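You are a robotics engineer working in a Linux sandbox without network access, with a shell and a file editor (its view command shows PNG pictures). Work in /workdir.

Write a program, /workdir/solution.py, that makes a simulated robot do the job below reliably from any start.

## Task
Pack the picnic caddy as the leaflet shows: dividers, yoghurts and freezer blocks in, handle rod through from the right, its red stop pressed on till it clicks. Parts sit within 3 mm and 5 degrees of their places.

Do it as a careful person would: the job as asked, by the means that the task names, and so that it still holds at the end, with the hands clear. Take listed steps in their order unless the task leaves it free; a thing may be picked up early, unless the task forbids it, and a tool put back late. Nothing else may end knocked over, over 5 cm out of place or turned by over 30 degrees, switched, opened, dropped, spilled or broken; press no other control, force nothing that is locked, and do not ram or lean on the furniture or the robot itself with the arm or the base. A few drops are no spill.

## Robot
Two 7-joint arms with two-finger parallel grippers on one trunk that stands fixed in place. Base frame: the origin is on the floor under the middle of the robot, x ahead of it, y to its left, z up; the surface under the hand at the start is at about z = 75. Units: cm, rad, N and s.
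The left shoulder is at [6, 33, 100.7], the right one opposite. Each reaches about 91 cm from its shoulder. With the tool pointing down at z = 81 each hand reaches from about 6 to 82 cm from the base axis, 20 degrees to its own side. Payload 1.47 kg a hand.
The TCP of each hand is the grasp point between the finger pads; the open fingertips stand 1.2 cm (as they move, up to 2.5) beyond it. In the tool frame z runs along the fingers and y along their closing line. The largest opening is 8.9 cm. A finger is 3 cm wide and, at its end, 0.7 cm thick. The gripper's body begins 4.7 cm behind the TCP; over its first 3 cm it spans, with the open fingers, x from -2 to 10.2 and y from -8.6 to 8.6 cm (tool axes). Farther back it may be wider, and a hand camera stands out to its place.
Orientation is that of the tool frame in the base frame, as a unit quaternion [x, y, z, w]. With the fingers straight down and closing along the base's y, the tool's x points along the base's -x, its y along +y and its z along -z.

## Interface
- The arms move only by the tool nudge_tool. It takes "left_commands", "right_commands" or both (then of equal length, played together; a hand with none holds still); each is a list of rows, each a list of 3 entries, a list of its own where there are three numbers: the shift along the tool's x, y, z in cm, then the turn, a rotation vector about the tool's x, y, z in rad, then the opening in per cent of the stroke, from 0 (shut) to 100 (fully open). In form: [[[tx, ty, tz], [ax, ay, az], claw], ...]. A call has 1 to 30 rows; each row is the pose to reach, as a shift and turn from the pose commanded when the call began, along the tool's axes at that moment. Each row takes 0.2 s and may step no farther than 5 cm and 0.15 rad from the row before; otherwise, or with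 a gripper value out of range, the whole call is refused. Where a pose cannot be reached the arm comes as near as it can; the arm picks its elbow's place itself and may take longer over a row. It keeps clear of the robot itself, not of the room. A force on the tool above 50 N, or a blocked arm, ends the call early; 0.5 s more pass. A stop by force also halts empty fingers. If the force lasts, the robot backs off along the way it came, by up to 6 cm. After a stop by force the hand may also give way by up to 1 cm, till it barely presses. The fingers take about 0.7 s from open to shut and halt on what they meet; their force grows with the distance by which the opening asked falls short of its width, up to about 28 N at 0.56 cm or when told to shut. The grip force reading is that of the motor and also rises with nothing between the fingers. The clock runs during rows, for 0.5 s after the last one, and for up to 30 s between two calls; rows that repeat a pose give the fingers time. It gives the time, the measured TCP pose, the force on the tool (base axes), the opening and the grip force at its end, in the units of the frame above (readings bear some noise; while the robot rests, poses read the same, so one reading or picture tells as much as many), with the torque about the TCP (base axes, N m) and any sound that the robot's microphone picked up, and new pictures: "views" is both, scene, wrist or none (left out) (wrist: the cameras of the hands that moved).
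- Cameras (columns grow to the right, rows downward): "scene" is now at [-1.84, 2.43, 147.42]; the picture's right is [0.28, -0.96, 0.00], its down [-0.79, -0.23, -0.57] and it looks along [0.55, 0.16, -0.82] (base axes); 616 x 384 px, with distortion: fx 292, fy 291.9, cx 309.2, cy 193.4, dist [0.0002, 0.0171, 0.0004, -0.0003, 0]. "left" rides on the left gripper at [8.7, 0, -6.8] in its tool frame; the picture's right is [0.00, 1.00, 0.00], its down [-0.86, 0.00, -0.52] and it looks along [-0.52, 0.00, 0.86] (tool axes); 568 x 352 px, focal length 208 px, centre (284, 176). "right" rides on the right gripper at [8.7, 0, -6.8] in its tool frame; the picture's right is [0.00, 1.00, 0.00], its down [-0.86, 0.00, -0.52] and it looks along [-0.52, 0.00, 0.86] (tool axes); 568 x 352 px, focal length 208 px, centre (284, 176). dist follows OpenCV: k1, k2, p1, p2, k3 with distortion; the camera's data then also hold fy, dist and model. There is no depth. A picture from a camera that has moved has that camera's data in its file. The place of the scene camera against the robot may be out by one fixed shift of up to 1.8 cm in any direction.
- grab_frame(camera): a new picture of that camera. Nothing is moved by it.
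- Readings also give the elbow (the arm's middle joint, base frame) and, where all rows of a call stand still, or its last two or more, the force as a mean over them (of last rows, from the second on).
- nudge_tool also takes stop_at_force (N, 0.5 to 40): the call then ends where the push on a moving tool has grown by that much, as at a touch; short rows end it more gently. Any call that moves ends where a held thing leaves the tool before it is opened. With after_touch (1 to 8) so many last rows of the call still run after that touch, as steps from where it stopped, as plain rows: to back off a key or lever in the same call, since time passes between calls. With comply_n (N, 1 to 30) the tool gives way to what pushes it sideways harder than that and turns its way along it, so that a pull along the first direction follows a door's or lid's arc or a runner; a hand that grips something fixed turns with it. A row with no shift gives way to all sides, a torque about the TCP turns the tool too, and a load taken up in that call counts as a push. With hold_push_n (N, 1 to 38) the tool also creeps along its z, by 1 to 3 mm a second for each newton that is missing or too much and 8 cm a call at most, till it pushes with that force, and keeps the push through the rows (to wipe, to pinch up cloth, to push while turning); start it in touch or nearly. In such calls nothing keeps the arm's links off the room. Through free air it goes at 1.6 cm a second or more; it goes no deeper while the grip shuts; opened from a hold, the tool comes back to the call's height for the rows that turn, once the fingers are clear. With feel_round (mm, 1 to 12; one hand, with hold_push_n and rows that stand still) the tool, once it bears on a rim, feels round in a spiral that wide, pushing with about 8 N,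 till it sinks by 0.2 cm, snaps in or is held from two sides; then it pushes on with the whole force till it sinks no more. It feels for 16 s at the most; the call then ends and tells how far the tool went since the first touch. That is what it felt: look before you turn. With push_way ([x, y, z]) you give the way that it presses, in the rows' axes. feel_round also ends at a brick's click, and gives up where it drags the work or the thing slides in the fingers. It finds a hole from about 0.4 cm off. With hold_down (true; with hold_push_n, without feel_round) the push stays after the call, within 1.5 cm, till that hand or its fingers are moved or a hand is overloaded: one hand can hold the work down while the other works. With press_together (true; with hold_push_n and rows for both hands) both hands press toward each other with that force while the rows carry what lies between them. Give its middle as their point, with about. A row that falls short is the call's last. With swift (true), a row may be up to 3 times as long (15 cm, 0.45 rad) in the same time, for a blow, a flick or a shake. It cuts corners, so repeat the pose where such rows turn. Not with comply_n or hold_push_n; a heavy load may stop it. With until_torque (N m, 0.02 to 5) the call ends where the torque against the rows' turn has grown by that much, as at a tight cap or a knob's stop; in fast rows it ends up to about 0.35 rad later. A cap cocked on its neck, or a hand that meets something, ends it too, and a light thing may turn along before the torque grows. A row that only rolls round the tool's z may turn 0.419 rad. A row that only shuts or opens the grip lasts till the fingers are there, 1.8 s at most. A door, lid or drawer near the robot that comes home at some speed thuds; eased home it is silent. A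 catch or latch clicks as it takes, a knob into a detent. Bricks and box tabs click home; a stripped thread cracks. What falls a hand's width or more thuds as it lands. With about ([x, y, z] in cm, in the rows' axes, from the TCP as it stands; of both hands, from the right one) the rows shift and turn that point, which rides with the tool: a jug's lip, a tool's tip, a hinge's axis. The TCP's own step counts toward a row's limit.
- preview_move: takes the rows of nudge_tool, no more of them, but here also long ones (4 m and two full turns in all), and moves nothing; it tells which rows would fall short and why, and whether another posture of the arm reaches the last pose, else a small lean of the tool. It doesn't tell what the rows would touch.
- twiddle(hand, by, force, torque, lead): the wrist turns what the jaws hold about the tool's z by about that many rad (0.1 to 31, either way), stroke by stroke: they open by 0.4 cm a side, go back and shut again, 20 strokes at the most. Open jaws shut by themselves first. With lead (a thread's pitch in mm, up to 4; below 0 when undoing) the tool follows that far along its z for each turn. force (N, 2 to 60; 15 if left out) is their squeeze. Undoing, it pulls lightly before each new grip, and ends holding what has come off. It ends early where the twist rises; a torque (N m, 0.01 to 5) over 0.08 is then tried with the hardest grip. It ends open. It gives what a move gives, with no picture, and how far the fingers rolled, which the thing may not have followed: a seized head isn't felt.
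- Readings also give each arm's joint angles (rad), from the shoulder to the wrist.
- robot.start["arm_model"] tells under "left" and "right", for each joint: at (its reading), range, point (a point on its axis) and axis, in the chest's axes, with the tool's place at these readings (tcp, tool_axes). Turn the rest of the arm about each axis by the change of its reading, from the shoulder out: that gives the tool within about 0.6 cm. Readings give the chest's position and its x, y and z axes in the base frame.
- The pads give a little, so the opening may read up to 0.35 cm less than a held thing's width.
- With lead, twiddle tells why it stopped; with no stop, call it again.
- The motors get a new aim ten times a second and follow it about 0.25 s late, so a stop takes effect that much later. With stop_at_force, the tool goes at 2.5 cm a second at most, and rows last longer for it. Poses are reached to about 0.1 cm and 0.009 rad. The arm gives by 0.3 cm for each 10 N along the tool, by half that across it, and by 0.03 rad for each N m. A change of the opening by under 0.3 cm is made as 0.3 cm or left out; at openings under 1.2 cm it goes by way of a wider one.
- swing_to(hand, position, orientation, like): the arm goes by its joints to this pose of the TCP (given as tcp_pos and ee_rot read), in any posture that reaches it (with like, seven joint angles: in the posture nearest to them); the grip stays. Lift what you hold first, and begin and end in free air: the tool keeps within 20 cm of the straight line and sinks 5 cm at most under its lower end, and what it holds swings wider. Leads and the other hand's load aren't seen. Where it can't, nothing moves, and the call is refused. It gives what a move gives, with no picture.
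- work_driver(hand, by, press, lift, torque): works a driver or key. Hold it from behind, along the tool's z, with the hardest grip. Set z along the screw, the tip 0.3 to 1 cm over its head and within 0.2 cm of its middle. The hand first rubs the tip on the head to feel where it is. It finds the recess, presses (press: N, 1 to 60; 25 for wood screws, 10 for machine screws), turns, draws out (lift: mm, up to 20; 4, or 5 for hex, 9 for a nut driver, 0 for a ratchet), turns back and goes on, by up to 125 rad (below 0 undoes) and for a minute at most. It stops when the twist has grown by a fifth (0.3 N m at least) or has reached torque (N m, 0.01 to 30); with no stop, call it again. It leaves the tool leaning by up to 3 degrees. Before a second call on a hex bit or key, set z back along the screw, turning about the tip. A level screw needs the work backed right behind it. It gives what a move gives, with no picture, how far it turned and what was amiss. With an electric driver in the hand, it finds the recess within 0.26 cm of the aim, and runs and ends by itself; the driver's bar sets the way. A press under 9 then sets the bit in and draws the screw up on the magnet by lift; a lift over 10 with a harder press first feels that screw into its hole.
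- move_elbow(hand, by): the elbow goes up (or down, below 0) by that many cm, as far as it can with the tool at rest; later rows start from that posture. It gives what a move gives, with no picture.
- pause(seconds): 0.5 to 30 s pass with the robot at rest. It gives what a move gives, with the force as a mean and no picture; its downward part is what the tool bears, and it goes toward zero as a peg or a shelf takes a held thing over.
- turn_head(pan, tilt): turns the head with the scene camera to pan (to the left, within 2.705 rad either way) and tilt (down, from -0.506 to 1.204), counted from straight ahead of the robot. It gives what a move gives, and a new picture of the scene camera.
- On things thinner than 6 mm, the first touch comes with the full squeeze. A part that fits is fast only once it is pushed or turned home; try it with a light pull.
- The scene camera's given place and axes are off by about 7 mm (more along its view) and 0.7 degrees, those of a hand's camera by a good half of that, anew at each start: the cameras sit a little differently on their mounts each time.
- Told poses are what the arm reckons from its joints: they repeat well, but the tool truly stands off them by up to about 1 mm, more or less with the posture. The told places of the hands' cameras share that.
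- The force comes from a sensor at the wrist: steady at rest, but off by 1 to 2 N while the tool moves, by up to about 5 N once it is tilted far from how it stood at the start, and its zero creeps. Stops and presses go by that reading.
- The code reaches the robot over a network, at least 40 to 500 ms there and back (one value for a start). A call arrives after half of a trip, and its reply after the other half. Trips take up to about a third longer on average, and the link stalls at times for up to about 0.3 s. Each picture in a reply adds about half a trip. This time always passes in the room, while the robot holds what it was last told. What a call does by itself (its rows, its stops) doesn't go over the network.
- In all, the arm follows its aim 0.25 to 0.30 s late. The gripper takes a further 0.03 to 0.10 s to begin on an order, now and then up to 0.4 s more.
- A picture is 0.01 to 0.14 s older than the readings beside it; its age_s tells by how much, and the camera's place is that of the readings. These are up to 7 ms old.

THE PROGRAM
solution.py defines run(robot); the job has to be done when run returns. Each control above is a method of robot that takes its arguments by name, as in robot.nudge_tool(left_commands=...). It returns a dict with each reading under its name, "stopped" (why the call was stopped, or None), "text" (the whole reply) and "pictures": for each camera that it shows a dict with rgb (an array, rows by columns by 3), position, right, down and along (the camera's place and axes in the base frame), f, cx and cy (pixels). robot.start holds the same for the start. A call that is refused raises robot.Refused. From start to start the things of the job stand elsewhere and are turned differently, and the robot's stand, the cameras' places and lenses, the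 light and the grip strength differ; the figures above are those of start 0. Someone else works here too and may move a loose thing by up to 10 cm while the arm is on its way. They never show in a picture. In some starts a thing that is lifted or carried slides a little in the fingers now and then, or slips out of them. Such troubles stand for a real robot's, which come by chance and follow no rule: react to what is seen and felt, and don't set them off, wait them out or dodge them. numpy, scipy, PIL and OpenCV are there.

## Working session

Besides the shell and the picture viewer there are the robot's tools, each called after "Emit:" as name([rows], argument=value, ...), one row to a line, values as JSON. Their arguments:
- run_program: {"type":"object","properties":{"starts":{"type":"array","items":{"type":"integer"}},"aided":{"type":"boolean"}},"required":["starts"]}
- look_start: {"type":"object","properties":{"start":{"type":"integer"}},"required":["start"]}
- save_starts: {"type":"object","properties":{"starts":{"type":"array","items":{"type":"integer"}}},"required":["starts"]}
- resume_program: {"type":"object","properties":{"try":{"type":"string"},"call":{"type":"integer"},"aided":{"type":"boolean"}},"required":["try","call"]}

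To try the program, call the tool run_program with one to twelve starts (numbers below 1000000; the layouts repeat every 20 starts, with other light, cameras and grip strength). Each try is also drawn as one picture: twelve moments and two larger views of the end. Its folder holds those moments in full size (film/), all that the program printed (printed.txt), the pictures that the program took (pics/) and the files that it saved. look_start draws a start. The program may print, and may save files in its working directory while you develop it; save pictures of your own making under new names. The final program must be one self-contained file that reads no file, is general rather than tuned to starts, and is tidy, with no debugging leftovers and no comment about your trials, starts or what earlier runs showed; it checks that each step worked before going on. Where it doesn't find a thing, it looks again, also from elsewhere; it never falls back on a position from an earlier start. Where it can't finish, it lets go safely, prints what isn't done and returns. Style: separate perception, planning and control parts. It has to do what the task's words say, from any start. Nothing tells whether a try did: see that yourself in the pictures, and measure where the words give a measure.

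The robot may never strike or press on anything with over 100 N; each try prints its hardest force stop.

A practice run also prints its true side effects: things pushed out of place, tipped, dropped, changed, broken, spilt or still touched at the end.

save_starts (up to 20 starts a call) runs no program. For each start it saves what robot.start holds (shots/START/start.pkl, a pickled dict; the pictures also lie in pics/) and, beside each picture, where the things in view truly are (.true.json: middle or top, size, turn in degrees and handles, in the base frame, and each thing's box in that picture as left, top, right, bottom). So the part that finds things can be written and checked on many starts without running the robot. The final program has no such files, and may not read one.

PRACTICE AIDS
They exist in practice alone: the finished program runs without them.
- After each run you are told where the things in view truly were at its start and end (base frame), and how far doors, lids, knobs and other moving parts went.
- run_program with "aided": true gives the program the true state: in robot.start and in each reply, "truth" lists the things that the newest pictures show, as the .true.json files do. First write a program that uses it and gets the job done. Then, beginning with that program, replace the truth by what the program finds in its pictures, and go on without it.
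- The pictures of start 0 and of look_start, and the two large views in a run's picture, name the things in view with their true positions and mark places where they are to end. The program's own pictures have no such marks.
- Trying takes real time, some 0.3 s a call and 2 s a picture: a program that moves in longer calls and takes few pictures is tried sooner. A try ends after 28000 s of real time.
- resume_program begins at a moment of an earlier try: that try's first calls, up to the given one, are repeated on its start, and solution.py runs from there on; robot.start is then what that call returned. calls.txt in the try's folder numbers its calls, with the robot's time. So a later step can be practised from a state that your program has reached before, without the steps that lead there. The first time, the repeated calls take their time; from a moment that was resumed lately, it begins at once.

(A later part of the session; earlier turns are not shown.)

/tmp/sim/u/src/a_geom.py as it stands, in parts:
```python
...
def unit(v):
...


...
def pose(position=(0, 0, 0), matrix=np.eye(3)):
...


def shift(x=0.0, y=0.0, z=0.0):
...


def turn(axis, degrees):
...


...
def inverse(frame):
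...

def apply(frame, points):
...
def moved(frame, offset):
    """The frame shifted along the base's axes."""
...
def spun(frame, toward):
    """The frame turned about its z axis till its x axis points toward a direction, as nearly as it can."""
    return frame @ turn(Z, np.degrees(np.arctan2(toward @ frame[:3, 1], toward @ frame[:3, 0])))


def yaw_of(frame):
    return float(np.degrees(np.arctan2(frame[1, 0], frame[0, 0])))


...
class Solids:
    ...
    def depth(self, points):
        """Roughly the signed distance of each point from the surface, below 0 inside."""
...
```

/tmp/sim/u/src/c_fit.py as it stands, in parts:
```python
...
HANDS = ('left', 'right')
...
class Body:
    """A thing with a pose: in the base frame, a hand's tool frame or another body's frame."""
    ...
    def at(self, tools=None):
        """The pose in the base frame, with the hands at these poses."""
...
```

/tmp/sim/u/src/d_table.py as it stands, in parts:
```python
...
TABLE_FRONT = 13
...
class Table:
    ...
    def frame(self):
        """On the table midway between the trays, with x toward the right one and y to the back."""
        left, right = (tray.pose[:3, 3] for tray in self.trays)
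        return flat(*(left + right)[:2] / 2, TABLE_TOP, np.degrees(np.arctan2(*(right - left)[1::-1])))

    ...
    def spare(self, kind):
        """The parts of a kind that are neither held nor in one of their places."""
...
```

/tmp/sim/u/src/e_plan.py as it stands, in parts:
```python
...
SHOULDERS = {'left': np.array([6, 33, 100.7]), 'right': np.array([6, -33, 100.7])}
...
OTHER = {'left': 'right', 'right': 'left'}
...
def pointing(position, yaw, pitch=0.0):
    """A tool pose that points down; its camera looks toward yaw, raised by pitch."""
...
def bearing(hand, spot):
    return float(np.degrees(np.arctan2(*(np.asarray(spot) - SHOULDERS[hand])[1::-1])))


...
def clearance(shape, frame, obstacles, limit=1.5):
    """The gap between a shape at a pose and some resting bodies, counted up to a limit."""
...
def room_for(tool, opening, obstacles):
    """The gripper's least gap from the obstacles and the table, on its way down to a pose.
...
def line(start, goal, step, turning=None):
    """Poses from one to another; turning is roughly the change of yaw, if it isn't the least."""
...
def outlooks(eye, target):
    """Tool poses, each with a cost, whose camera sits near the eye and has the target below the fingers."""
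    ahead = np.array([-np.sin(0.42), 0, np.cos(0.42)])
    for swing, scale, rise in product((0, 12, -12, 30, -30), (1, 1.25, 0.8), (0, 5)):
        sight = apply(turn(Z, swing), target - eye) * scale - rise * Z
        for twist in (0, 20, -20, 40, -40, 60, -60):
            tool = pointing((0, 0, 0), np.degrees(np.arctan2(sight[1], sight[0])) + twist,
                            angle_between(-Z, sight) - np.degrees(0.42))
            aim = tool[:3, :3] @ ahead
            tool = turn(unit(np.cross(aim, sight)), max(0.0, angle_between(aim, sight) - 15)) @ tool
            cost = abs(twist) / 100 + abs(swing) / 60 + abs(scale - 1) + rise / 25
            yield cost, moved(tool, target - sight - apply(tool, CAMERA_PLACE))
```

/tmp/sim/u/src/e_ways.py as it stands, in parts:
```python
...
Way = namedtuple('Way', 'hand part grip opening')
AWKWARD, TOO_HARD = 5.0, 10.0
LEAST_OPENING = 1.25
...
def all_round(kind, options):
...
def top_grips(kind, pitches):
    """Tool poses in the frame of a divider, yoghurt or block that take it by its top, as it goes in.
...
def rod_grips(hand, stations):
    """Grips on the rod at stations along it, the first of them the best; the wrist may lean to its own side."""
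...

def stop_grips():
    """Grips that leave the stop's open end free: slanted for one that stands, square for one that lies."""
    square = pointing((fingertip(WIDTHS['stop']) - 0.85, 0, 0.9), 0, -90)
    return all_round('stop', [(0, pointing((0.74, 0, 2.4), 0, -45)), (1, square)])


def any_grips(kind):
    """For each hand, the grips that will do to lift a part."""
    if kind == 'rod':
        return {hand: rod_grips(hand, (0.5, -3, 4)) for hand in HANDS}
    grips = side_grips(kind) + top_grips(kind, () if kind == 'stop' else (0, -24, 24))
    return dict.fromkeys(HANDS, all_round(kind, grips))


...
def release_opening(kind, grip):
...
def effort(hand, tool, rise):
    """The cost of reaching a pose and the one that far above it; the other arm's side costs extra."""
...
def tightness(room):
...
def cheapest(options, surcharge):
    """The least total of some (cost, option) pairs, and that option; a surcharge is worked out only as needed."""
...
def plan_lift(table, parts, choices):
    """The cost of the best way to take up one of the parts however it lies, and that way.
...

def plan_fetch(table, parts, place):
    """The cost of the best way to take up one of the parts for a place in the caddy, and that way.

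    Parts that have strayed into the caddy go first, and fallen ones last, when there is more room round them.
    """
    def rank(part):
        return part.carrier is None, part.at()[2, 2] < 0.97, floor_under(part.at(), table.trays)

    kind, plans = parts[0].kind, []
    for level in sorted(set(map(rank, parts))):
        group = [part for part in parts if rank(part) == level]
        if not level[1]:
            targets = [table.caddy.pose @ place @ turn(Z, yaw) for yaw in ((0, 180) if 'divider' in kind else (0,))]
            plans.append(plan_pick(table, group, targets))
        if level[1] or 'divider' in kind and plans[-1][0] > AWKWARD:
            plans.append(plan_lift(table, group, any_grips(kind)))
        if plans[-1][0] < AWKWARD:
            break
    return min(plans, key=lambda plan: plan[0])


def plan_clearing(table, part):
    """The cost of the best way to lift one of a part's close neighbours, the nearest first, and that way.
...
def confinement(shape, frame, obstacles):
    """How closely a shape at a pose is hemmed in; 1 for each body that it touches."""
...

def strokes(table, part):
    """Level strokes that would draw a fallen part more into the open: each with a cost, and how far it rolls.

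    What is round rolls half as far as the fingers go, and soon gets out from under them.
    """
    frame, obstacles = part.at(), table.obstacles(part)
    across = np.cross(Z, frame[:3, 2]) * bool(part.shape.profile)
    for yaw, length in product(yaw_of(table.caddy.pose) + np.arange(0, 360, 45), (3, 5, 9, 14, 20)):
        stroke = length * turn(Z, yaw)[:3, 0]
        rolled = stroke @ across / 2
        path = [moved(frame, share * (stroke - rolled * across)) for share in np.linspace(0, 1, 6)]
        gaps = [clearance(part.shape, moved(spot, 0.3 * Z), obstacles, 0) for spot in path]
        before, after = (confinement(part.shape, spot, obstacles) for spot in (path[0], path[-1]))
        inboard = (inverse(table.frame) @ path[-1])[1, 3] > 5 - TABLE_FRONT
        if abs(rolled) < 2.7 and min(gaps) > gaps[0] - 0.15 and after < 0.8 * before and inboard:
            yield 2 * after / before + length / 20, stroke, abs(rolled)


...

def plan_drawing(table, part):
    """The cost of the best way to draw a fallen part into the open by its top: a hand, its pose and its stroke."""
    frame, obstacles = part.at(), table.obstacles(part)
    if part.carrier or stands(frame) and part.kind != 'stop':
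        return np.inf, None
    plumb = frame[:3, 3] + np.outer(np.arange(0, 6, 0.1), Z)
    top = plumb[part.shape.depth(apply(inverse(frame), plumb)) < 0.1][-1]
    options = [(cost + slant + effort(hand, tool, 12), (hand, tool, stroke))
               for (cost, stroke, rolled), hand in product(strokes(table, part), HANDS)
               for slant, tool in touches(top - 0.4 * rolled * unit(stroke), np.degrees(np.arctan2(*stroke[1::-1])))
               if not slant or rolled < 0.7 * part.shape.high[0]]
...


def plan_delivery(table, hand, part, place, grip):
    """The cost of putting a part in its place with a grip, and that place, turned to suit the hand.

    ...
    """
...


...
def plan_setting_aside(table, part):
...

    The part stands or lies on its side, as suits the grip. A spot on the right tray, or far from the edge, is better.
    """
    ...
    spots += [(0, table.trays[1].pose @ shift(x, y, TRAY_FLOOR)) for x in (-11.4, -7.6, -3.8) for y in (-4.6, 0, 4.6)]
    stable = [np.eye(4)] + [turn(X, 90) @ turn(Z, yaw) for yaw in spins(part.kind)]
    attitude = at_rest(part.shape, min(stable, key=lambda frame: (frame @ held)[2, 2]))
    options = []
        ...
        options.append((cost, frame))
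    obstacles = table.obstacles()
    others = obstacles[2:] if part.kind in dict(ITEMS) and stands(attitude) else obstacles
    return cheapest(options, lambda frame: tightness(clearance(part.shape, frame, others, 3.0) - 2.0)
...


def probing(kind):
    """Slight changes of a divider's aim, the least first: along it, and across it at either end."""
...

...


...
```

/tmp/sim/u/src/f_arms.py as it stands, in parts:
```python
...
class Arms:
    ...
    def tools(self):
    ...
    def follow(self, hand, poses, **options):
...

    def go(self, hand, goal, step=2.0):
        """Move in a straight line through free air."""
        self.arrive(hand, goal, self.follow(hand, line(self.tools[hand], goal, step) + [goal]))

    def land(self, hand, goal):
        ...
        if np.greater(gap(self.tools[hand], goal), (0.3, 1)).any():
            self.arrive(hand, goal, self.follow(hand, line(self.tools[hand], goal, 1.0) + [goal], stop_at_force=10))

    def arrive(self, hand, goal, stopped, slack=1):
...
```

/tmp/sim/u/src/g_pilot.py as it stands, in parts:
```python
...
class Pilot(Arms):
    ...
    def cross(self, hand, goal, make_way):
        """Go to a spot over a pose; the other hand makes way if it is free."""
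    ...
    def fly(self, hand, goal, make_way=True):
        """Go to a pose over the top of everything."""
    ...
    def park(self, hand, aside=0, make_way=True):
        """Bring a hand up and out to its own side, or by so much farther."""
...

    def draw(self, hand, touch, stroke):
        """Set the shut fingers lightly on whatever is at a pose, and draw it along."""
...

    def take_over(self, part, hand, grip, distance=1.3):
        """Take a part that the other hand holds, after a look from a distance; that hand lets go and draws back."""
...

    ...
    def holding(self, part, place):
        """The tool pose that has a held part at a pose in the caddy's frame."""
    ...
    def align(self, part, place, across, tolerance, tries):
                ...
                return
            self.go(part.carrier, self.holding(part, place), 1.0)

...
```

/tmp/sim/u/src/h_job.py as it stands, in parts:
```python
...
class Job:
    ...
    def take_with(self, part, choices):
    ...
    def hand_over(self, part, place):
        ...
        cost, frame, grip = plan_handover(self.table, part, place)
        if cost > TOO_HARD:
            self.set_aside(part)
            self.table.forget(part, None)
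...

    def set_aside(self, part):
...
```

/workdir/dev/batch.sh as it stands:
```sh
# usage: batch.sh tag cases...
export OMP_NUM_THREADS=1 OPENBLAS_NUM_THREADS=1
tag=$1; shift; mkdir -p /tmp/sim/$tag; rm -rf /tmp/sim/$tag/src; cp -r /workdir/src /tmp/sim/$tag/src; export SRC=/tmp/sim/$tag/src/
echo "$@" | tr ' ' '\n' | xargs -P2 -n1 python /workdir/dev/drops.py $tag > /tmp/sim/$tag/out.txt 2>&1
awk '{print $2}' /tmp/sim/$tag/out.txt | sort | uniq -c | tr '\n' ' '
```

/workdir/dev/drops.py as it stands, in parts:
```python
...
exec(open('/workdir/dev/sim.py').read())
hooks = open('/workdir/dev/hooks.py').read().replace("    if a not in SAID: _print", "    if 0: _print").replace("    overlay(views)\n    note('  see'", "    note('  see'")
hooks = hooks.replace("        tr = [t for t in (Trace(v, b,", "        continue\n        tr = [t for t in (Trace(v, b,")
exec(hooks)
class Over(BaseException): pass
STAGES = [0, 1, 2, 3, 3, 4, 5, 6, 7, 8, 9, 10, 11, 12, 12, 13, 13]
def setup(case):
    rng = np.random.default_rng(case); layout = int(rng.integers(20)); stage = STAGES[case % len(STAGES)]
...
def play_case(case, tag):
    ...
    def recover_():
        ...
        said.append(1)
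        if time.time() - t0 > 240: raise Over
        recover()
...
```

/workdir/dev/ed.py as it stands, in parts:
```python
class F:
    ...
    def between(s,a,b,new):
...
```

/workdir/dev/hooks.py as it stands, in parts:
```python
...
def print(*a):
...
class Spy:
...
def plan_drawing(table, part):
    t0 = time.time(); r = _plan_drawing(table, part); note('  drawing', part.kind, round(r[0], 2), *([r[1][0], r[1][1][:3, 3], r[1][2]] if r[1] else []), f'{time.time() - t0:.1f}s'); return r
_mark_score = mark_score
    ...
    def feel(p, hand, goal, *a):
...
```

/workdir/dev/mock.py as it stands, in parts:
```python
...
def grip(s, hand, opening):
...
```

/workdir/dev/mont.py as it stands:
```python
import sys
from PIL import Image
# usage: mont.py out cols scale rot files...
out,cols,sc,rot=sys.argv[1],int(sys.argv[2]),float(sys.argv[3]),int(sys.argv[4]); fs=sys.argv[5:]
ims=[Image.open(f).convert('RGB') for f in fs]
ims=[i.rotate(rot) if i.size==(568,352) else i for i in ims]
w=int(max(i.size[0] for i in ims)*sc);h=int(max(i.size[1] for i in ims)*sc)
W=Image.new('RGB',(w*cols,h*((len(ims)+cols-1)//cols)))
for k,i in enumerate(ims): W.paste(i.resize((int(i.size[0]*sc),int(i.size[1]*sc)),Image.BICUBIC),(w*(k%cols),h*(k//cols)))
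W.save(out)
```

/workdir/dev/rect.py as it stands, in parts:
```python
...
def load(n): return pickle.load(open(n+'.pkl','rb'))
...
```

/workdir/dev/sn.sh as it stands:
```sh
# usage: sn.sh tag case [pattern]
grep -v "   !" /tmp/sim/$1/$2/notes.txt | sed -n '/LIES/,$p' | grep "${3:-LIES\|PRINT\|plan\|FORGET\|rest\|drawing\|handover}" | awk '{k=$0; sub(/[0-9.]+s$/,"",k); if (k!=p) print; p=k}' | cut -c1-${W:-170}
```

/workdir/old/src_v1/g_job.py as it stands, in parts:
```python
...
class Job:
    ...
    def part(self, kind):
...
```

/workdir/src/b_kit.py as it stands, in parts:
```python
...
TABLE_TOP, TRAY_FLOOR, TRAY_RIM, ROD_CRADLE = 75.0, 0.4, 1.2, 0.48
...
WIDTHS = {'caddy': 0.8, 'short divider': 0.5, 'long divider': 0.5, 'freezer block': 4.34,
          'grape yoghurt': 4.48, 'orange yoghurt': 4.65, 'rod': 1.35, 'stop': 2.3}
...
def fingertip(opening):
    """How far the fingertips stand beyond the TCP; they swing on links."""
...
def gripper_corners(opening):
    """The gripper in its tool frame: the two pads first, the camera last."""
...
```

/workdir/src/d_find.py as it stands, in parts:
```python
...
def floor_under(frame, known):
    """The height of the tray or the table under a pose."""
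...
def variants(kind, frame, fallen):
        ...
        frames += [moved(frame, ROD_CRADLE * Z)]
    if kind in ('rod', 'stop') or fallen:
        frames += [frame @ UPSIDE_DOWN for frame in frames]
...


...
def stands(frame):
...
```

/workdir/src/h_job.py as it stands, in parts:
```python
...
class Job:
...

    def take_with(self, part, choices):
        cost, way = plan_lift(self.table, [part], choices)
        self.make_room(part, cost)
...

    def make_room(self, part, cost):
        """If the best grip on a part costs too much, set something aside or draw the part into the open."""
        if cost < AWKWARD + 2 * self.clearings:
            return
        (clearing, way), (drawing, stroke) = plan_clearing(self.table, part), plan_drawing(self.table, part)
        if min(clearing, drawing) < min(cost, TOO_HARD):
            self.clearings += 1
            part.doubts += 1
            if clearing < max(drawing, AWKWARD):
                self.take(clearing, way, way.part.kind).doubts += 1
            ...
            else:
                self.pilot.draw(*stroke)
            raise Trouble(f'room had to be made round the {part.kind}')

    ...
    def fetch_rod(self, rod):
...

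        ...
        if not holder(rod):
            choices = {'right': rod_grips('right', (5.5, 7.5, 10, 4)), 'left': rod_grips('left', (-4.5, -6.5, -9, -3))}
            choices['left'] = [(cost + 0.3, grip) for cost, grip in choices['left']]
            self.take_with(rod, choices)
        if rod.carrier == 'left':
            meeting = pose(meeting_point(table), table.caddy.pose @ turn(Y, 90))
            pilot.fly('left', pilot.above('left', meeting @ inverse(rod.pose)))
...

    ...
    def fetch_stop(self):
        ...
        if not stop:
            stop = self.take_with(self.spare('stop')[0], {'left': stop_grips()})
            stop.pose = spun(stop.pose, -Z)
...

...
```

```bash
cd /workdir; export OMP_NUM_THREADS=1 OPENBLAS_NUM_THREADS=1; cat > /tmp/e4.py <<'EOF'
import sys; sys.path.insert(0,'dev'); from ed import F
with F('src/d_find.py') as f:
    f.sub("""    if kind in ('rod', 'stop') or fallen:""", """    if kind == 'stop' and fallen and not stands(frame):
        frames = [pose(frame[:3, 3], turn(Z, yaw) @ turn(Y, 90)) for yaw in range(0, 180, 45)]
    if kind in ('rod', 'stop') or fallen:""")
EOF
python /tmp/e4.py; timeout 570 bash dev/batch.sh u 5013 5014 5030 5031 15 32 33 1019 1021 1037 1006 38;  sort -n /tmp/sim/u/out.txt | cut -c1-250; sed -n '/^59/,/^80/p' /tmp/sim/u/5004/notes.txt | cut -c1-200
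```

```text
15 FAIL L18 s13 stop | table [-12.1   2.6   1.1] tilt 90 | troubles 8 calls 42 F1 82s ['stop']
32 FAIL L17 s13 stop | L tray [-25.3   2.9   1.5] tilt 90 | troubles 8 calls 244 F4 125s ['stop']
33 FAIL L17 s13 stop | table [-13.3  -1.    0.9] tilt 180 | troubles 8 calls 226 F4 119s ['stop']
1006 ok L10 s3 long divider | table [-33.   11.2   1.2] tilt 109 | troubles 1 calls 62 F5 31s 
1019 FAIL L6 s13 stop | table [-14.7   7.6   1.1] tilt 90 | troubles 8 calls 42 F1 69s ['stop']
1021 ok L3 s1 short divider | L tray [-20.6   4.5   1.8] tilt 90 | troubles 3 calls 136 F5 72s 
5013 ok L5 s13 stop | table [-7.7 -2.   1.2] tilt 90 | troubles 4 calls 158 F4 83s 
5014 FAIL L8 s13 stop | table [ 0.  -5.   1.1] tilt 90 | troubles 8 calls 265 F4 156s ['stop']
5030 FAIL L13 s13 stop | table [-3.9 -2.   1.2] tilt 90 | troubles 8 calls 249 F5 144s ['stop']
5031 FAIL L17 s13 stop | table [-3.9 -5.   1.1] tilt 90 | troubles 8 calls 265 F4 155s ['stop']
59 27   handover 0.07 [0.   0.94 0.34] [0.  0.  3.4] [ 0.  0. -1.] 0.4s
66 40   see l+r | freezer block@r s0.57 d0.04/0.4 err[0.02 4.43 5.16] tilt 156
68 43   feel left 7 False short [-0.01 -0.01  0.  ] [0. 0. 0.]
70 46 PRINT put in the freezer block: the freezer block is not between the fingers
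70 46 LIES caddy [ 9.6 -3.9 14.8] tilt 158
70 46 RECOVER
73 49   see s+l+r | caddy s0.96 d0.12/0.2 err[-0.01 -0.01  0.02] tilt 0
73 49   see s+l+r | grape yoghurt s0.94 d0.08/0.0 err[-0.05 -0.02  0.01] tilt 0 | grape yoghurt s0.99 d0.01/0.1 err[-0.    0.02 -0.01] tilt 0 | grape yoghurt s0.96 d0.04/0.0 err[ 0.03  0.05 -0.01] til
73 49   handover 0.06 [-0.    0.94  0.34] [0.  0.  3.4] [ 0.  0. -1.] 0.4s
80 58   see l+r | freezer block@r s0.65 d0.00/0.0 err[0.03 4.68 5.2 ] tilt 159
```

```bash
cd /workdir; pkill xargs; pkill -f drops.py; grep -v "hollow\|see s+l\|l+l+l" /tmp/sim/u/5014/notes.txt | sed -n 14,30p | cut -c1-170; for c in 15 33 1019; do echo == $c; bash dev/sn.sh u $c | head -12; done; python dev/views.py /tmp/sim/u/5014 86 94 2 1
```

```text
69 57   foot st r 0.008 0.0 tcp 0.012 0.0
69 57   rest stop  [34.    9.58 76.14] [ 1.   -0.02  0.  ] 1.0
71 59 PRINT stop: room had to be made round the stop
71 59 LIES table [ 0.  -5.   1.1] tilt 90
71 59 RECOVER
75 64 FORGET stop [34.    9.58 76.14]
84 80   rest stop  [34.01  9.58 76.19] [ 1.   -0.03  0.02] 0.99
84 80   plan stop 34.21 left [34.01  9.58 76.19] tool z [ 0.02 -0.01 -1.  ] grip [-1.69  0.    0.9 ] yaw 178 open 4.0 1.3s
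84 80   plan stop 1.97 right [34.01  9.58 76.19] tool z [ 0.63 -0.02 -0.77] grip [-1.82  0.   -1.9 ] yaw 178 open 4.0 0.4s
84 80   drawing stop 0.15 right [34.02  9.58 79.87] [-3.    0.05  0.  ] 0.5s
91 99   see r | stop s0.92 d0.02/0.7 err[ 0.02 -0.02  0.06] tilt 90
93 102   feel right 7 False short [-0.    0.01  0.  ] [0. 0. 0.]
94 103   grip right stop asked 0 got 2.27 0
100 115   feel right 5 False short [-0.    0.   -0.01] [ 0.  -0.  -0.1]
101 118   feel right 4 True short [-0.01  0.01  1.05] [0.  0.  0.1]
101 118   foot st r 0.029 -0.01 tcp 0.023 -0.01
101 118   rest stop  [34.    9.58 76.15] [ 1.   -0.02  0.  ] 0.92
== 15
50 20 LIES table [-12.1   2.6   1.1] tilt 90
50 20 FORGET stop [53.47 32.29 94.71]
62 39   rest stop  [51.12 28.6  76.21] [ 0.75 -0.66 -0.01] 1.0
62 39   plan stop 37.21 left [51.12 28.6  76.21] tool z [-0.51 -0.57 -0.64] grip [-1.09  1.3   0.9 ] yaw 139 open 4.0 1.2s
62 39   plan stop 13.36 left [51.12 28.6  76.21] tool z [ 0.37 -0.5  -0.78] grip [-1.8   0.32 -1.9 ] yaw -38 open 4.0 4.6s
62 39   drawing stop 13.76 left [50.86 28.86 80.27] [-3.49  3.58  0.  ] 2.7s
62 39 PRINT stop: there is no way to take the stop
65 39   plan stop 36.24 left [51.11 28.59 76.21] tool z [-0.43 -0.48 -0.77] grip [-1.3   1.09  0.9 ] yaw 139 open 3.3 1.2s
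65 39   plan stop 13.34 left [51.11 28.59 76.21] tool z [ 0.37 -0.5  -0.78] grip [-1.8   0.32 -1.9 ] yaw -38 open 4.0 4.7s
65 39   drawing stop 13.75 left [50.86 28.85 80.27] [-3.49  3.58  0.  ] 2.7s
65 39 PRINT stop: there is no way to take the stop
68 39   plan stop 36.24 left [51.11 28.59 76.21] tool z [-0.43 -0.48 -0.77] grip [-1.3   1.09  0.9 ] yaw 139 open 3.3 1.2s
== 33
51 21 LIES table [-13.3  -1.    0.9] tilt 180
51 21 FORGET stop [42.81 22.94 94.73]
63 40   rest stop  [36.93 19.53 75.91] [ 0.  0. -1.] 0.98
63 40   plan stop inf 0.0s
63 40   plan stop 2.68 left [36.93 19.53 75.91] tool z [ 0.   -0.79 -0.62] grip [-0.   -1.82 -1.9 ] yaw 90 open 4.0 4.0s
63 40   drawing stop 2.25 left [36.9  20.62 79.22] [-5.   -0.14  0.  ] 2.8s
78 72   rest stop  [33.4   2.17 76.15] [1.   0.03 0.  ] 1.0
80 75 PRINT stop: room had to be made round the stop
84 76 FORGET stop [33.4   2.17 76.15]
92 90   rest stop  [33.44  2.18 76.2 ] [1.   0.01 0.03] 0.99
92 90   plan stop 34.22 left [33.44  2.18 76.2 ] tool z [ 0.03 -0.01 -1.  ] grip [-1.69  0.    0.9 ] yaw -179 open 4.0 1.1s
92 90   plan stop 1.99 left [33.44  2.18 76.2 ] tool z [ 0.64  0.   -0.77] grip [-1.82  0.   -1.9 ] yaw -179 open 4.0 0.4s
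== 1019
50 21 LIES table [-14.7   7.6   1.1] tilt 90
50 21 FORGET stop [46.4  18.88 94.56]
62 39   rest stop  [50.49 14.36 76.18] [-0.15  0.99  0.01] 0.98
62 39   plan stop 32.88 left [50.49 14.36 76.18] tool z [ 0.1  -0.69 -0.72] grip [-0.74  0.    2.4 ] yaw -82 open 4.0 0.8s
62 39   plan stop 14.1 left [50.49 14.36 76.18] tool z [ 0.06 -0.41 -0.91] grip [-2.08  0.    0.97] yaw -82 open 4.0 5.9s
62 39   drawing stop inf 0.3s
62 39 PRINT stop: there is no way to take the stop
65 39   plan stop 32.88 left [50.47 14.35 76.19] tool z [ 0.1  -0.69 -0.72] grip [-0.74  0.    2.4 ] yaw -82 open 4.0 0.7s
65 39   plan stop 14.12 left [50.47 14.35 76.19] tool z [ 0.06 -0.41 -0.91] grip [-2.08  0.    0.97] yaw -82 open 4.0 5.6s
65 39   drawing stop inf 0.3s
65 39 PRINT stop: there is no way to take the stop
68 39   plan stop 32.88 left [50.47 14.35 76.19] tool z [ 0.1  -0.69 -0.72] grip [-0.74  0.    2.4 ] yaw -82 open 4.0 0.7s
```

View /tmp/m.png

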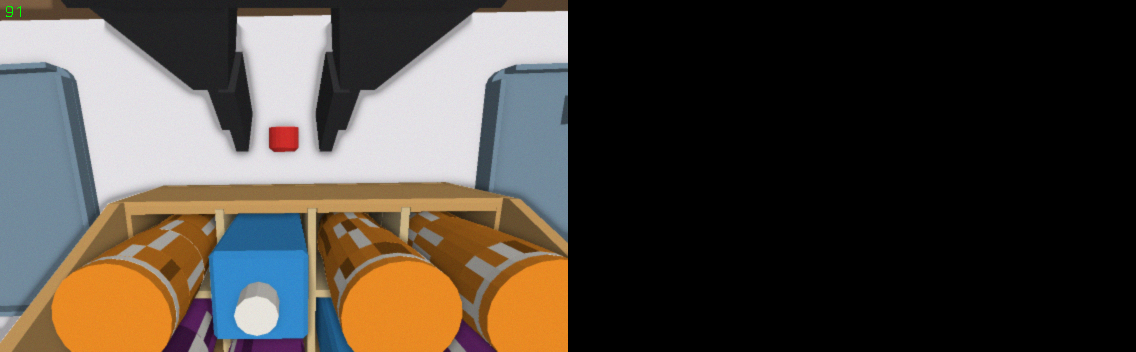

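```bash
cd /workdir; export OMP_NUM_THREADS=1 OPENBLAS_NUM_THREADS=1; cat > /tmp/e5.py <<'EOF'
import sys; sys.path.insert(0,'dev'); from ed import F
with F('src/e_ways.py') as f:
    f.between("def stop_grips():", "def any_grips", '''def working_grips(kind):
    """For each hand, the grips with which the rod can be threaded or handed on, or the stop be put on.

    Those leave the stop's open end free: slanted for one that stands, square for one that lies.
    """
    if kind == 'rod':
        return {'right': rod_grips('right', (5.5, 7.5, 10, 4)),
                'left': [(cost + 0.3, grip) for cost, grip in rod_grips('left', (-4.5, -6.5, -9, -3))]}
    square = pointing((fingertip(WIDTHS['stop']) - 0.85, 0, 0.9), 0, -90)
    return {'left': all_round('stop', [(0, pointing((0.74, 0, 2.4), 0, -45)), (1, square)])}


''')
    f.between("def strokes(", "def plan_delivery", '''def strokes(table, part, rolls):
    """Level strokes that would bring a fallen part more into the open, the best first: with a cost, and its roll.

    What rolls under the fingers goes half as far as they do, and soon gets out from under them.
    """
    frame, obstacles, found = part.at(), table.obstacles(part), []
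    across = np.cross(Z, frame[:3, 2]) * rolls
    for yaw, length in product(yaw_of(table.caddy.pose) + np.arange(0, 360, 45), (3, 5, 8, 11, 14, 20)):
        stroke = length * turn(Z, yaw)[:3, 0]
        rolled = stroke @ across / 2
        path = [moved(frame, share * (stroke - rolled * across)) for share in np.linspace(0, 1, 6)]
        gaps = [clearance(part.shape, moved(spot, 0.3 * Z), obstacles, 0) for spot in path]
        before, after = (confinement(part.shape, spot, obstacles) for spot in (path[0], path[-1]))
        inboard = (inverse(table.frame) @ path[-1])[1, 3] > 4 - TABLE_FRONT
        if abs(rolled) < 2.7 and min(gaps) > gaps[0] - 0.15 and after < 0.8 * before and inboard:
            found.append((2 * after / before + length / 20, stroke, abs(rolled)))
    return sorted(found, key=lambda option: option[0])


def touches(spot, along):
    """Tool poses, each with a cost, whose shut fingers touch a spot from above, with their width along a direction."""
    for facing, (axis, slant) in product((0, 180), [(X, 0), *product((X, Y), (20, -20, 40, -40))]):
        tool = pointing((0, 0, 0), heading(along) + facing) @ turn(axis, slant)
        pads = apply(tool, np.vstack(gripper_corners(0)[:2]))
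        yield abs(slant) / 40, moved(tool, spot - pads[pads[:, 2] < pads[:, 2].min() + 0.01].mean(0))


def nudges(table, part):
    """Costs, poses and strokes with which shut fingers draw a part by its top, or sweep it along from behind."""
    frame = part.at()
    plumb = frame[:3, 3] + np.outer(np.arange(0, 6, 0.1), Z)
    top = plumb[part.shape.depth(apply(inverse(frame), plumb)) < 0.1][-1]
    for cost, stroke, rolled in strokes(table, part, bool(part.shape.profile)):
        for slant, tool in touches(top - 0.4 * rolled * unit(stroke), stroke):
            if not slant or rolled < 0.7 * part.shape.high[0]:
                yield cost + slant, tool, stroke, True
    foot = np.r_[frame[:2, 3], floor_under(frame, table.trays) + 0.5]
    for (cost, stroke, _), aside in product(strokes(table, part, False)[:3], (0, -1, 1)):
        ahead, across = unit(stroke), np.cross(Z, unit(stroke))
        rear = ((apply(frame, part.shape.skeleton) - foot) @ ahead).min()
        for slant, tool in touches(foot + (rear - 2.0) * ahead + aside * across, across):
            yield cost + slant + 0.5 * abs(aside), tool, stroke + 1.3 * ahead, False


def plan_nudge(table, part):
    """The cost of the best way to nudge a fallen part into the open, and that way."""
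    def surcharge(nudge):
        room = room_for(nudge.tool, 0, table.obstacles(*[part] * nudge.by_the_top))
        for share in (0.25, 0.5, 0.75, 1) if room > -0.6 else ():
            room = min(room, room_for(moved(nudge.tool, share * nudge.stroke), 0, table.obstacles(part)))
        return tightness(room)

    if part.carrier or stands(part.at()) and part.kind != 'stop':
        return np.inf, None
    return cheapest([(cost + effort(hand, tool, 12), Nudge(hand, tool, *rest))
                     for (cost, tool, *rest), hand in product(nudges(table, part), HANDS)], surcharge)


''')
    f.sub("AWKWARD, TOO_HARD =", "Nudge = namedtuple('Nudge', 'hand tool stroke by_the_top')\nAWKWARD, TOO_HARD =")
    f.sub("A spot on the right tray, or far from the edge, is better.", "A spot on a tray, or far from the edge, is better.")
    f.sub("""    stable = [np.eye(4)]""", """    spots += [(0, table.trays[0].pose @ shift(5.5, -2.2, TRAY_FLOOR))] * (part.kind == 'stop')
    stable = [np.eye(4)]""")
    f.between("    obstacles = table.obstacles()\n    others = obstacles[2:]", "def probing", '''
    def surcharge(frame):
        cost = (tightness(clearance(part.shape, frame, table.obstacles(*table.trays), 3.0) - 2.0)
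                + tightness(clearance(part.shape, moved(frame, 0.1 * Z), table.trays) * 6)
                + tightness(room_for(frame @ held, release_opening(part.kind, held), table.obstacles()) + 0.5))
        if cost < TOO_HARD and part.kind in ('rod', 'stop'):
            cost += plan_lift(table, [Body(part.kind, frame)], working_grips(part.kind))[0] / 2
        return cost

    return cheapest(options, surcharge)


''')
with F('src/a_geom.py') as f:
    f.sub('''def yaw_of(frame):
    return float(np.degrees(np.arctan2(frame[1, 0], frame[0, 0])))''', '''def heading(direction):
    return float(np.degrees(np.arctan2(direction[1], direction[0])))


def yaw_of(frame):
    return heading(frame[:3, 0])''')
    f.sub("np.degrees(np.arctan2(toward @ frame[:3, 1], toward @ frame[:3, 0])))", "heading(toward @ frame[:3, :3]))")
with F('src/e_plan.py') as f:
    f.sub("float(np.degrees(np.arctan2(*(np.asarray(spot) - SHOULDERS[hand])[1::-1])))", "heading(spot - SHOULDERS[hand])")
    f.sub("np.degrees(np.arctan2(sight[1], sight[0]))", "heading(sight)")
with F('src/d_table.py') as f:
    f.sub("np.degrees(np.arctan2(*(right - left)[1::-1]))", "heading(right - left)")
with F('src/g_pilot.py') as f:
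    f.between("    def draw(", "    def take_over", '''    def nudge(self, hand, tool, stroke, by_the_top):
        """Bring the shut fingers down to a pose, or lightly onto whatever is there, and make a stroke."""
        self.park(OTHER[hand])
        self.grip(hand, 0)
        self.fly(hand, moved(tool, 2 * Z))
        touched = self.feel(hand, moved(tool, -1.2 * by_the_top * Z), 3, 0.1)
        pressing = {'hold_push_n': 4, 'push_way': (-tool[2, :3]).tolist()} if touched else {}
        self.follow(hand, line(self.tools[hand], moved(self.tools[hand], stroke), 0.4), stop_at_force=12, **pressing)
        self.go(hand, moved(self.tools[hand], 3 * Z), 0.5)

''')
with F('src/h_job.py') as f:
    f.sub("""    def take_with(self, part, choices):
        cost, way = plan_lift(self.table, [part], choices)""", """    def take_handle_part(self, part):
        cost, way = plan_lift(self.table, [part], working_grips(part.kind))""")
    f.between("            choices = {'right': rod_grips('right', (5.5, 7.5", "        if rod.carrier == 'left':\n            meeting", "            self.take_handle_part(rod)\n")
    f.sub("self.take_with(self.spare('stop')[0], {'left': stop_grips()})", "self.take_handle_part(self.spare('stop')[0])")
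    f.sub("or draw the part into the open", "or nudge the part into the open")
    f.sub("(drawing, stroke) = plan_clearing(self.table, part), plan_drawing(self.table, part)", "(nudging, nudge) = plan_clearing(self.table, part), plan_nudge(self.table, part)")
    f.sub("min(clearing, drawing)", "min(clearing, nudging)"); f.sub("max(drawing, AWKWARD)", "max(nudging, AWKWARD)"); f.sub("self.pilot.draw(*stroke)", "self.pilot.nudge(*nudge)")
with F('dev/hooks.py') as f:
    f.sub("plan_drawing", "plan_nudge", 0); f.sub("r[1][2]] if", "r[1][2], r[1][3]] if")
EOF
python /tmp/e5.py; grep -n "stop_grips\|plan_drawing\|take_with\|\.draw(" dev/mock.py dev/hooks.py dev/t_*.py dev/drop2.py | cut -c1-150; sed -i 's/time.time() - t0 > 240/time.time() - t0 > 330/' dev/drops.py; timeout 575 bash dev/batch.sh u 5013 5014 5030 15 32 33 1019 18 1037 38;  sort -n /tmp/sim/u/out.txt | cut -c1-250
```

```text
      4 FAIL       6 ok 15 FAIL L18 s13 stop | table [-12.1   2.6   1.1] tilt 90 | troubles 8 calls 140 F11 160s ['stop']
18 FAIL L17 s1 short divider | table [-12.9   2.6   2.2] tilt 27 | troubles 9 calls 107 F5 185s ['short divider']
32 ok L17 s13 stop | L tray [-25.3   2.9   1.5] tilt 90 | troubles 2 calls 75 F4 35s 
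33 ok L17 s13 stop | table [-13.3  -1.    0.9] tilt 180 | troubles 2 calls 74 F4 35s 
38 FAIL L4 s3 long divider | table [-13.4  10.1   1.1] tilt 91 | troubles 8 calls 213 F59 87s ['long divider']
1019 FAIL L6 s13 stop | table [-14.7   7.6   1.1] tilt 90 | troubles 8 calls 42 F1 115s ['stop']
1037 ok L7 s0 short divider | L tray [-34.    6.1   2.2] tilt 46 | troubles 2 calls 155 F5 73s 
5013 ok L5 s13 stop | R tray [19.1 -0.5  1.6] tilt 90 | troubles 1 calls 63 F4 33s 
5014 ok L8 s13 stop | R tray [20.1 -0.4  1.5] tilt 90 | troubles 1 calls 62 F4 31s 
5030 ok L13 s13 stop | R tray [19.2 -4.2  1.6] tilt 90 | troubles 1 calls 62 F4 27s 
```

```bash
cd /workdir; for c in 15 18 1019 38; do echo == $c; bash dev/sn.sh u $c | head -12; done; python dev/mont.py m0.png 4 1 0 /tmp/sim/u/{15,18,38,1019}/end.png; python - <<'EOF'
exec(open('/workdir/dev/lib1.py').read())
for c in (15,18,1019):
    k,t,w=pickle.load(open(f'/tmp/sim/u/{c}/drop.pkl','rb')); print(c,(inverse(t[2])@t[w])[:3,3],(inverse(t[2])@t[w])[:3,2],apply(inverse(t[2])@t[0],[(15,10.5,0),(15,-10.5,0)]))
EOF
```

```text
== 15
50 20 LIES table [-12.1   2.6   1.1] tilt 90
50 20 FORGET stop [53.47 32.29 94.71]
62 39   rest stop  [51.12 28.6  76.21] [ 0.75 -0.66 -0.01] 1.0
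62 39   plan stop 37.21 left [51.12 28.6  76.21] tool z [-0.51 -0.57 -0.64] grip [-1.09  1.3   0.9 ] yaw 139 open 4.0 1.1s
62 39   plan stop 13.36 left [51.12 28.6  76.21] tool z [ 0.37 -0.5  -0.78] grip [-1.8   0.32 -1.9 ] yaw -38 open 4.0 3.6s
62 39   drawing stop 7.63 left [54.38 30.   78.36] [-12.3    0.15   0.  ] False 4.3s
67 51 PRINT stop: the left hand fell short by 10.7 cm (the force on the tool changed by as much as was asked)
71 52 FORGET stop [51.12 28.6  76.21]
79 66   rest stop  [51.08 28.59 76.22] [ 0.74 -0.68 -0.02] 0.99
79 66   plan stop 37.47 left [51.08 28.59 76.22] tool z [-0.53 -0.55 -0.65] grip [-1.09  1.3   0.9 ] yaw 138 open 4.0 0.8s
79 66   plan stop 13.32 left [51.08 28.59 76.22] tool z [ 0.35 -0.5  -0.79] grip [-1.8   0.32 -1.9 ] yaw -39 open 4.0 3.5s
79 66   drawing stop 7.64 left [54.35 30.   78.36] [-12.3    0.15   0.  ] False 4.4s
== 18
51 18 LIES table [-12.9   2.6   2.2] tilt 27
51 18 FORGET short divider [42.48 16.88 95.01]
63 37   rest short divider  [40.34 19.27 77.66] [-0.05 -0.47  0.88] 0.86
63 37   plan short divider 0.21 left [35.42 44.38 77.82] tool z [ 0. -0. -1.] grip [0.   0.   1.81] yaw -89 open 2.2 0.1s
87 81   rest short divider in caddy [0.  0.  3.1] [0. 0. 1.] 0.99
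91 84   plan short divider 15.33 left [40.34 19.27 77.66] tool z [ 0.05  0.47 -0.88] grip [-2.2   0.    3.01] yaw 3 open 2.2 8.9s
91 84   drawing short divider 3.3 left [40.31 20.36 80.08] [-11.    -0.32   0.  ] True 2.5s
99 110 PRINT put in the short divider: room had to be made round the short divider
103 112 FORGET short divider [40.34 19.27 77.66]
112 130   rest short divider  [39.52 19.84 76.56] [ 0.02 -0.89  0.45] 0.97
112 130   plan short divider 9.73 left [39.52 19.84 76.56] tool z [ 0.04 -0.45 -0.89] grip [3.9  2.19 0.  ] yaw -178 open 6.5 13.3s
112 130   plan rod 1.25 left [30.18 36.96 77.  ] tool z [ 0. -0. -1.] grip [-1.35  0.    0.5 ] yaw -89 open 3.05 0.2s
== 1019
50 21 LIES table [-14.7   7.6   1.1] tilt 90
50 21 FORGET stop [46.4  18.88 94.56]
62 39   rest stop  [50.49 14.36 76.18] [-0.15  0.99  0.01] 0.98
62 39   plan stop 32.88 left [50.49 14.36 76.18] tool z [ 0.1  -0.69 -0.72] grip [-0.74  0.    2.4 ] yaw -82 open 4.0 0.8s
62 39   plan stop 14.1 left [50.49 14.36 76.18] tool z [ 0.06 -0.41 -0.91] grip [-2.08  0.    0.97] yaw -82 open 4.0 6.1s
62 39   drawing stop 13.86 left [53.75 14.83 78.36] [-15.3   -0.13   0.  ] False 6.9s
62 39 PRINT stop: there is no way to take the stop
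65 39   plan stop 32.88 left [50.47 14.35 76.19] tool z [ 0.1  -0.69 -0.72] grip [-0.74  0.    2.4 ] yaw -82 open 4.0 0.7s
65 39   plan stop 14.12 left [50.47 14.35 76.19] tool z [ 0.06 -0.41 -0.91] grip [-2.08  0.    0.97] yaw -82 open 4.0 6.2s
65 39   drawing stop 13.84 left [53.73 14.82 78.36] [-15.3   -0.12   0.  ] False 6.9s
65 39 PRINT stop: there is no way to take the stop
68 39   plan stop 32.88 left [50.47 14.35 76.19] tool z [ 0.1  -0.69 -0.72] grip [-0.74  0.    2.4 ] yaw -82 open 4.0 0.7s
== 38
50 16 LIES table [-13.4  10.1   1.1] tilt 91
50 16 FORGET long divider [59.76 32.71 95.  ]
62 34   rest long divider  [63.95 36.94 76.2 ] [-0.78 -0.62 -0.03] 1.0
62 34   plan long divider 2.02 left [63.95 36.94 76.2 ] tool z [-0.02  0.07 -1.  ] grip [ 2.84 -1.14  0.  ] yaw 128 open 6.5 1.3s
71 54   handover 9.47 [-0.41 -0.65  0.65] [-3.45  0.    3.68] [ 0.41  0.   -0.91] 0.6s
99 91 PRINT put in the long divider: the right hand fell short by 1.1 cm (force above 50 N)
117 102 PRINT put in the long divider: the right hand fell short by 0.8 cm (force above 50 N)
135 115 PRINT put in the long divider: the right hand fell short by 0.7 cm (force above 50 N)
155 126 PRINT put in the long divider: the right hand fell short by 0.6 cm (force above 50 N)
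176 139 PRINT put in the long divider: the right hand fell short by 0.5 cm (force above 50 N)
197 151 PRINT put in the long divider: the right hand fell short by 0.7 cm (force above 50 N)
250 173 PRINT put in the long divider: the right hand fell short by 0.4 cm (force above 50 N)
15 [-13.41  -2.38   1.14] [ 0.64  0.77 -0.  ] [[-17.82   4.88  -0.  ]
 [-18.68 -16.1    0.  ]]
18 [-13.46  -2.45   2.24] [0.46 0.   0.89] [[-16.24   5.33   0.  ]
 [-16.48 -15.67   0.  ]]
1019 [-13.28   2.64   1.14] [-0.99 -0.15 -0.  ] [[-14.65   4.84  -0.  ]
 [-15.56 -16.14   0.  ]]
```

View /workdir/m0.png

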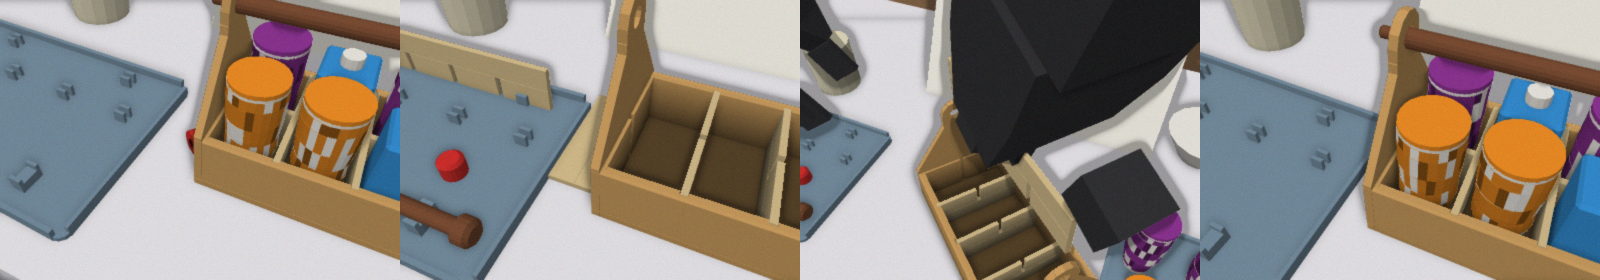

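```bash
cd /workdir; sed -n '/^71/,/^104/p' /tmp/sim/u/38/notes.txt | cut -c1-210 | head -24; bash dev/sn.sh u 18 | sed -n 12,22p
```

```text
71 54   handover 9.47 [-0.41 -0.65  0.65] [-3.45  0.    3.68] [ 0.41  0.   -0.91] 0.6s
77 63   see l+r | long divider@l s0.99 d0.06/0.3 err[0.   0.   0.01] tilt 50
79 66   feel right 7 False short [ 0.   -0.01  0.01] [0. 0. 0.]
80 67   grip right long divider asked 0 got 0.46 0
89 84   see l+r | caddy s1.00 d0.03/0.1 err[-0.    0.    0.05] tilt 0 | long divider@r s0.98 d0.04/0.2 err[-0.03  0.    0.03] tilt 0
90 89   feel right 6 False short [-0.01  0.    0.  ] [-0.   0.  -0.3]
92 89   see l+r | caddy s0.99 d0.02/0.1 err[-0.01  0.01  0.04] tilt 0 | long divider@r s0.99 d0.04/0.2 err[ 0.   -0.    0.06] tilt 0
93 89   feel right 6 True short [0.67 0.06 0.67] [-0.   0.  -0.3]
95 89   see l+r | caddy s0.99 d0.04/0.2 err[-0.02  0.01  0.03] tilt 0 | long divider@r s0.95 d0.01/0.1 err[-0.   -0.    0.05] tilt 1
98 91   see l+r | caddy s0.88 d0.47/3.1 err[-0.07  0.09 -0.19] tilt 2 | long divider@r s0.99 d0.36/0.7 err[0.16 0.27 0.19] tilt 2
99 91 PRINT put in the long divider: the right hand fell short by 1.1 cm (force above 50 N)
99 91 RECOVER
103 93   see s+l+r | caddy s1.00 d0.30/2.8 err[0.   0.   0.07] tilt 0
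103 93   see s+l+r | grape yoghurt s0.98 d0.04/0.0 err[ 0.05 -0.03 -0.01] tilt 0 | orange yoghurt s1.00 d0.05/0.0 err[ 0.04 -0.02 -0.  ] tilt 0
106 94   see l+r | caddy s0.98 d0.04/0.2 err[0.03 0.01 0.08] tilt 0 | long divider@r s0.75 d0.16/1.0 err[0.03 0.19 0.09] tilt 0
107 99   feel right 6 False short [-0.    0.01  0.  ] [-0.   0.  -0.3]
109 99   see l+r | caddy s0.99 d0.04/0.1 err[0.01 0.03 0.06] tilt 0 | long divider@r s0.70 d0.11/1.1 err[-0.07  0.21  0.13] tilt 1
111 101   feel right 6 True short [ 0.58 -0.    0.55] [-0.  -0.1 -0.2]
113 101   see l+r | caddy s0.99 d0.10/0.4 err[-0.01  0.01  0.04] tilt 0 | long divider@r s0.99 d0.07/1.0 err[-0.02  0.14  0.11] tilt 2
116 102   see l+r | caddy s0.95 d0.53/4.1 err[-0.    0.02  0.03] tilt 0 | long divider@r s0.97 d0.24/0.8 err[0.13 0.27 0.24] tilt 2
117 102 PRINT put in the long divider: the right hand fell short by 0.8 cm (force above 50 N)
117 102 RECOVER
121 104   see s+l+r | caddy s1.00 d0.39/3.8 err[-0.01 -0.    0.05] tilt 0
121 104   see s+l+r | grape yoghurt s1.00 d0.03/0.0 err[ 0.02 -0.03 -0.01] tilt 0 | orange yoghurt s1.00 d0.01/0.0 err[ 0.04 -0.02 -0.01] tilt 0
112 130   plan rod 1.25 left [30.18 36.96 77.  ] tool z [ 0. -0. -1.] grip [-1.35  0.    0.5 ] yaw -89 open 3.05 0.2s
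112 130   drawing short divider 4.75 left [31.77 20.   78.34] [9.29 0.34 0.  ] False 4.7s
118 151 PRINT put in the short divider: room had to be made round the short divider
122 153 FORGET short divider [39.52 19.84 76.56]
130 167   rest short divider  [44.11 19.99 75.36] [ 0.04 -1.   -0.02] 0.99
130 167   plan short divider 36.05 left [44.11 19.99 75.36] tool z [ 0.01 -0.19 -0.98] grip [ 3.9   1.22 -0.26] yaw -178 open 6.5 16.0s
130 167   drawing short divider inf 0.9s
130 167 PRINT put in the short divider: there is no way to take the short divider
133 167   plan short divider 36.14 left [44.03 20.   75.36] tool z [ 0.01 -0.19 -0.98] grip [-3.9   1.22 -0.26] yaw -178 open 6.5 16.1s
133 167   drawing short divider inf 0.9s
133 167 PRINT put in the short divider: there is no way to take the short divider
```

```bash
cd /workdir; export OMP_NUM_THREADS=1 OPENBLAS_NUM_THREADS=1; cat > /tmp/e6.py <<'EOF'
import sys; sys.path.insert(0,'dev'); from ed import F
with F('src/e_ways.py') as f:
    f.between("    foot = np.r_[frame[:2, 3]", "def plan_nudge", '''    foot = np.r_[frame[:2, 3], floor_under(frame, table.trays)]
    for cost, stroke, _ in strokes(table, part, False)[:3]:
        ahead, across = unit(stroke), np.cross(Z, unit(stroke))
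        rear = (((apply(frame, part.shape.skeleton) - foot) @ ahead).min() - 2.0) * ahead
        for spot, aside in product((foot + 0.5 * Z, 0.3 * foot + 0.7 * top), range(-2, 3)):
            for slant, tool in touches(spot + rear + aside * across, across):
                off = abs((apply(tool, fingertip(0) * Z) - foot) @ across)
                if off < 1.3:
                    yield cost + slant + 0.4 * (off + spot[2] - foot[2]), tool, stroke + 1.3 * ahead, False


''')
    f.sub("[:400]", "[:800]")
    f.sub("""            plans.append(plan_lift(table, group, any_grips(kind)))""",
          """            plans.append(plan_lift(table, group, giving_grips(table, group[0], place)))""")
    f.sub("def plan_fetch(", '''def giving_grips(table, part, place):
    """For each hand, the grips on a part that it will pass on; they cost more if the other can hardly put it in."""
    choices = {}
    for hand, grips in any_grips(part.kind).items():
        onward = min(plan_delivery(table, OTHER[hand], part, place, grip)[0] for _, grip in top_grips(part.kind, (0,)))
        choices[hand] = [(cost + min(onward, 3) / 2, grip) for cost, grip in grips]
    return choices


def plan_fetch(''')
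with F('src/f_arms.py') as f:
    f.sub('''    def go(self, hand, goal, step=2.0):
        """Move in a straight line through free air."""
        self.arrive(hand, goal, self.follow(hand, line(self.tools[hand], goal, step) + [goal]))''', '''    def go(self, hand, goal, step=2.0, **options):
        """Move in a straight line through free air."""
        self.arrive(hand, goal, self.follow(hand, line(self.tools[hand], goal, step) + [goal], **options))''')
    f.sub("self.arrive(hand, goal, self.follow(hand, line(self.tools[hand], goal, 1.0) + [goal], stop_at_force=10))", "self.go(hand, goal, 1.0, stop_at_force=10)")
with F('src/g_pilot.py') as f:
    f.sub("self.go(part.carrier, self.holding(part, place), 1.0)", "self.go(part.carrier, self.holding(part, place), 1.0, stop_at_force=20)")
with F('src/h_job.py') as f:
    f.sub("""        if cost > TOO_HARD:
            self.set_aside(part)""", """        if cost > min(AWKWARD + 2 * self.clearings, TOO_HARD):
            self.clearings += 1
            self.set_aside(part)""")
EOF
python /tmp/e6.py; timeout 575 bash dev/batch.sh u 15 1019 18 38 1025 1059;  sort -n /tmp/sim/u/out.txt | cut -c1-250
```

```text
      5 FAIL       1 ok 15 FAIL L18 s13 stop | table [-12.1   2.6   1.1] tilt 90 | troubles 8 calls 140 F11 180s ['stop']
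18 FAIL L17 s1 short divider | table [-12.9   2.6   2.2] tilt 27 | troubles 9 calls 203 F5 359s ['short divider']
38 FAIL L4 s3 long divider | table [-13.4  10.1   1.1] tilt 91 | troubles 8 calls 126 F23 49s ['long divider']
1019 FAIL L6 s13 stop | table [-14.7   7.6   1.1] tilt 90 | troubles 8 calls 160 F11 216s ['stop']
1025 ok L14 s4 freezer block | R tray [37.8  0.1  5.4] tilt 40 | troubles 2 calls 88 F7 57s 
1059 FAIL L12 s4 freezer block | table [13.1 16.8  2.2] tilt 90 | troubles 1 calls 151 F3 54s ['freezer block']
```

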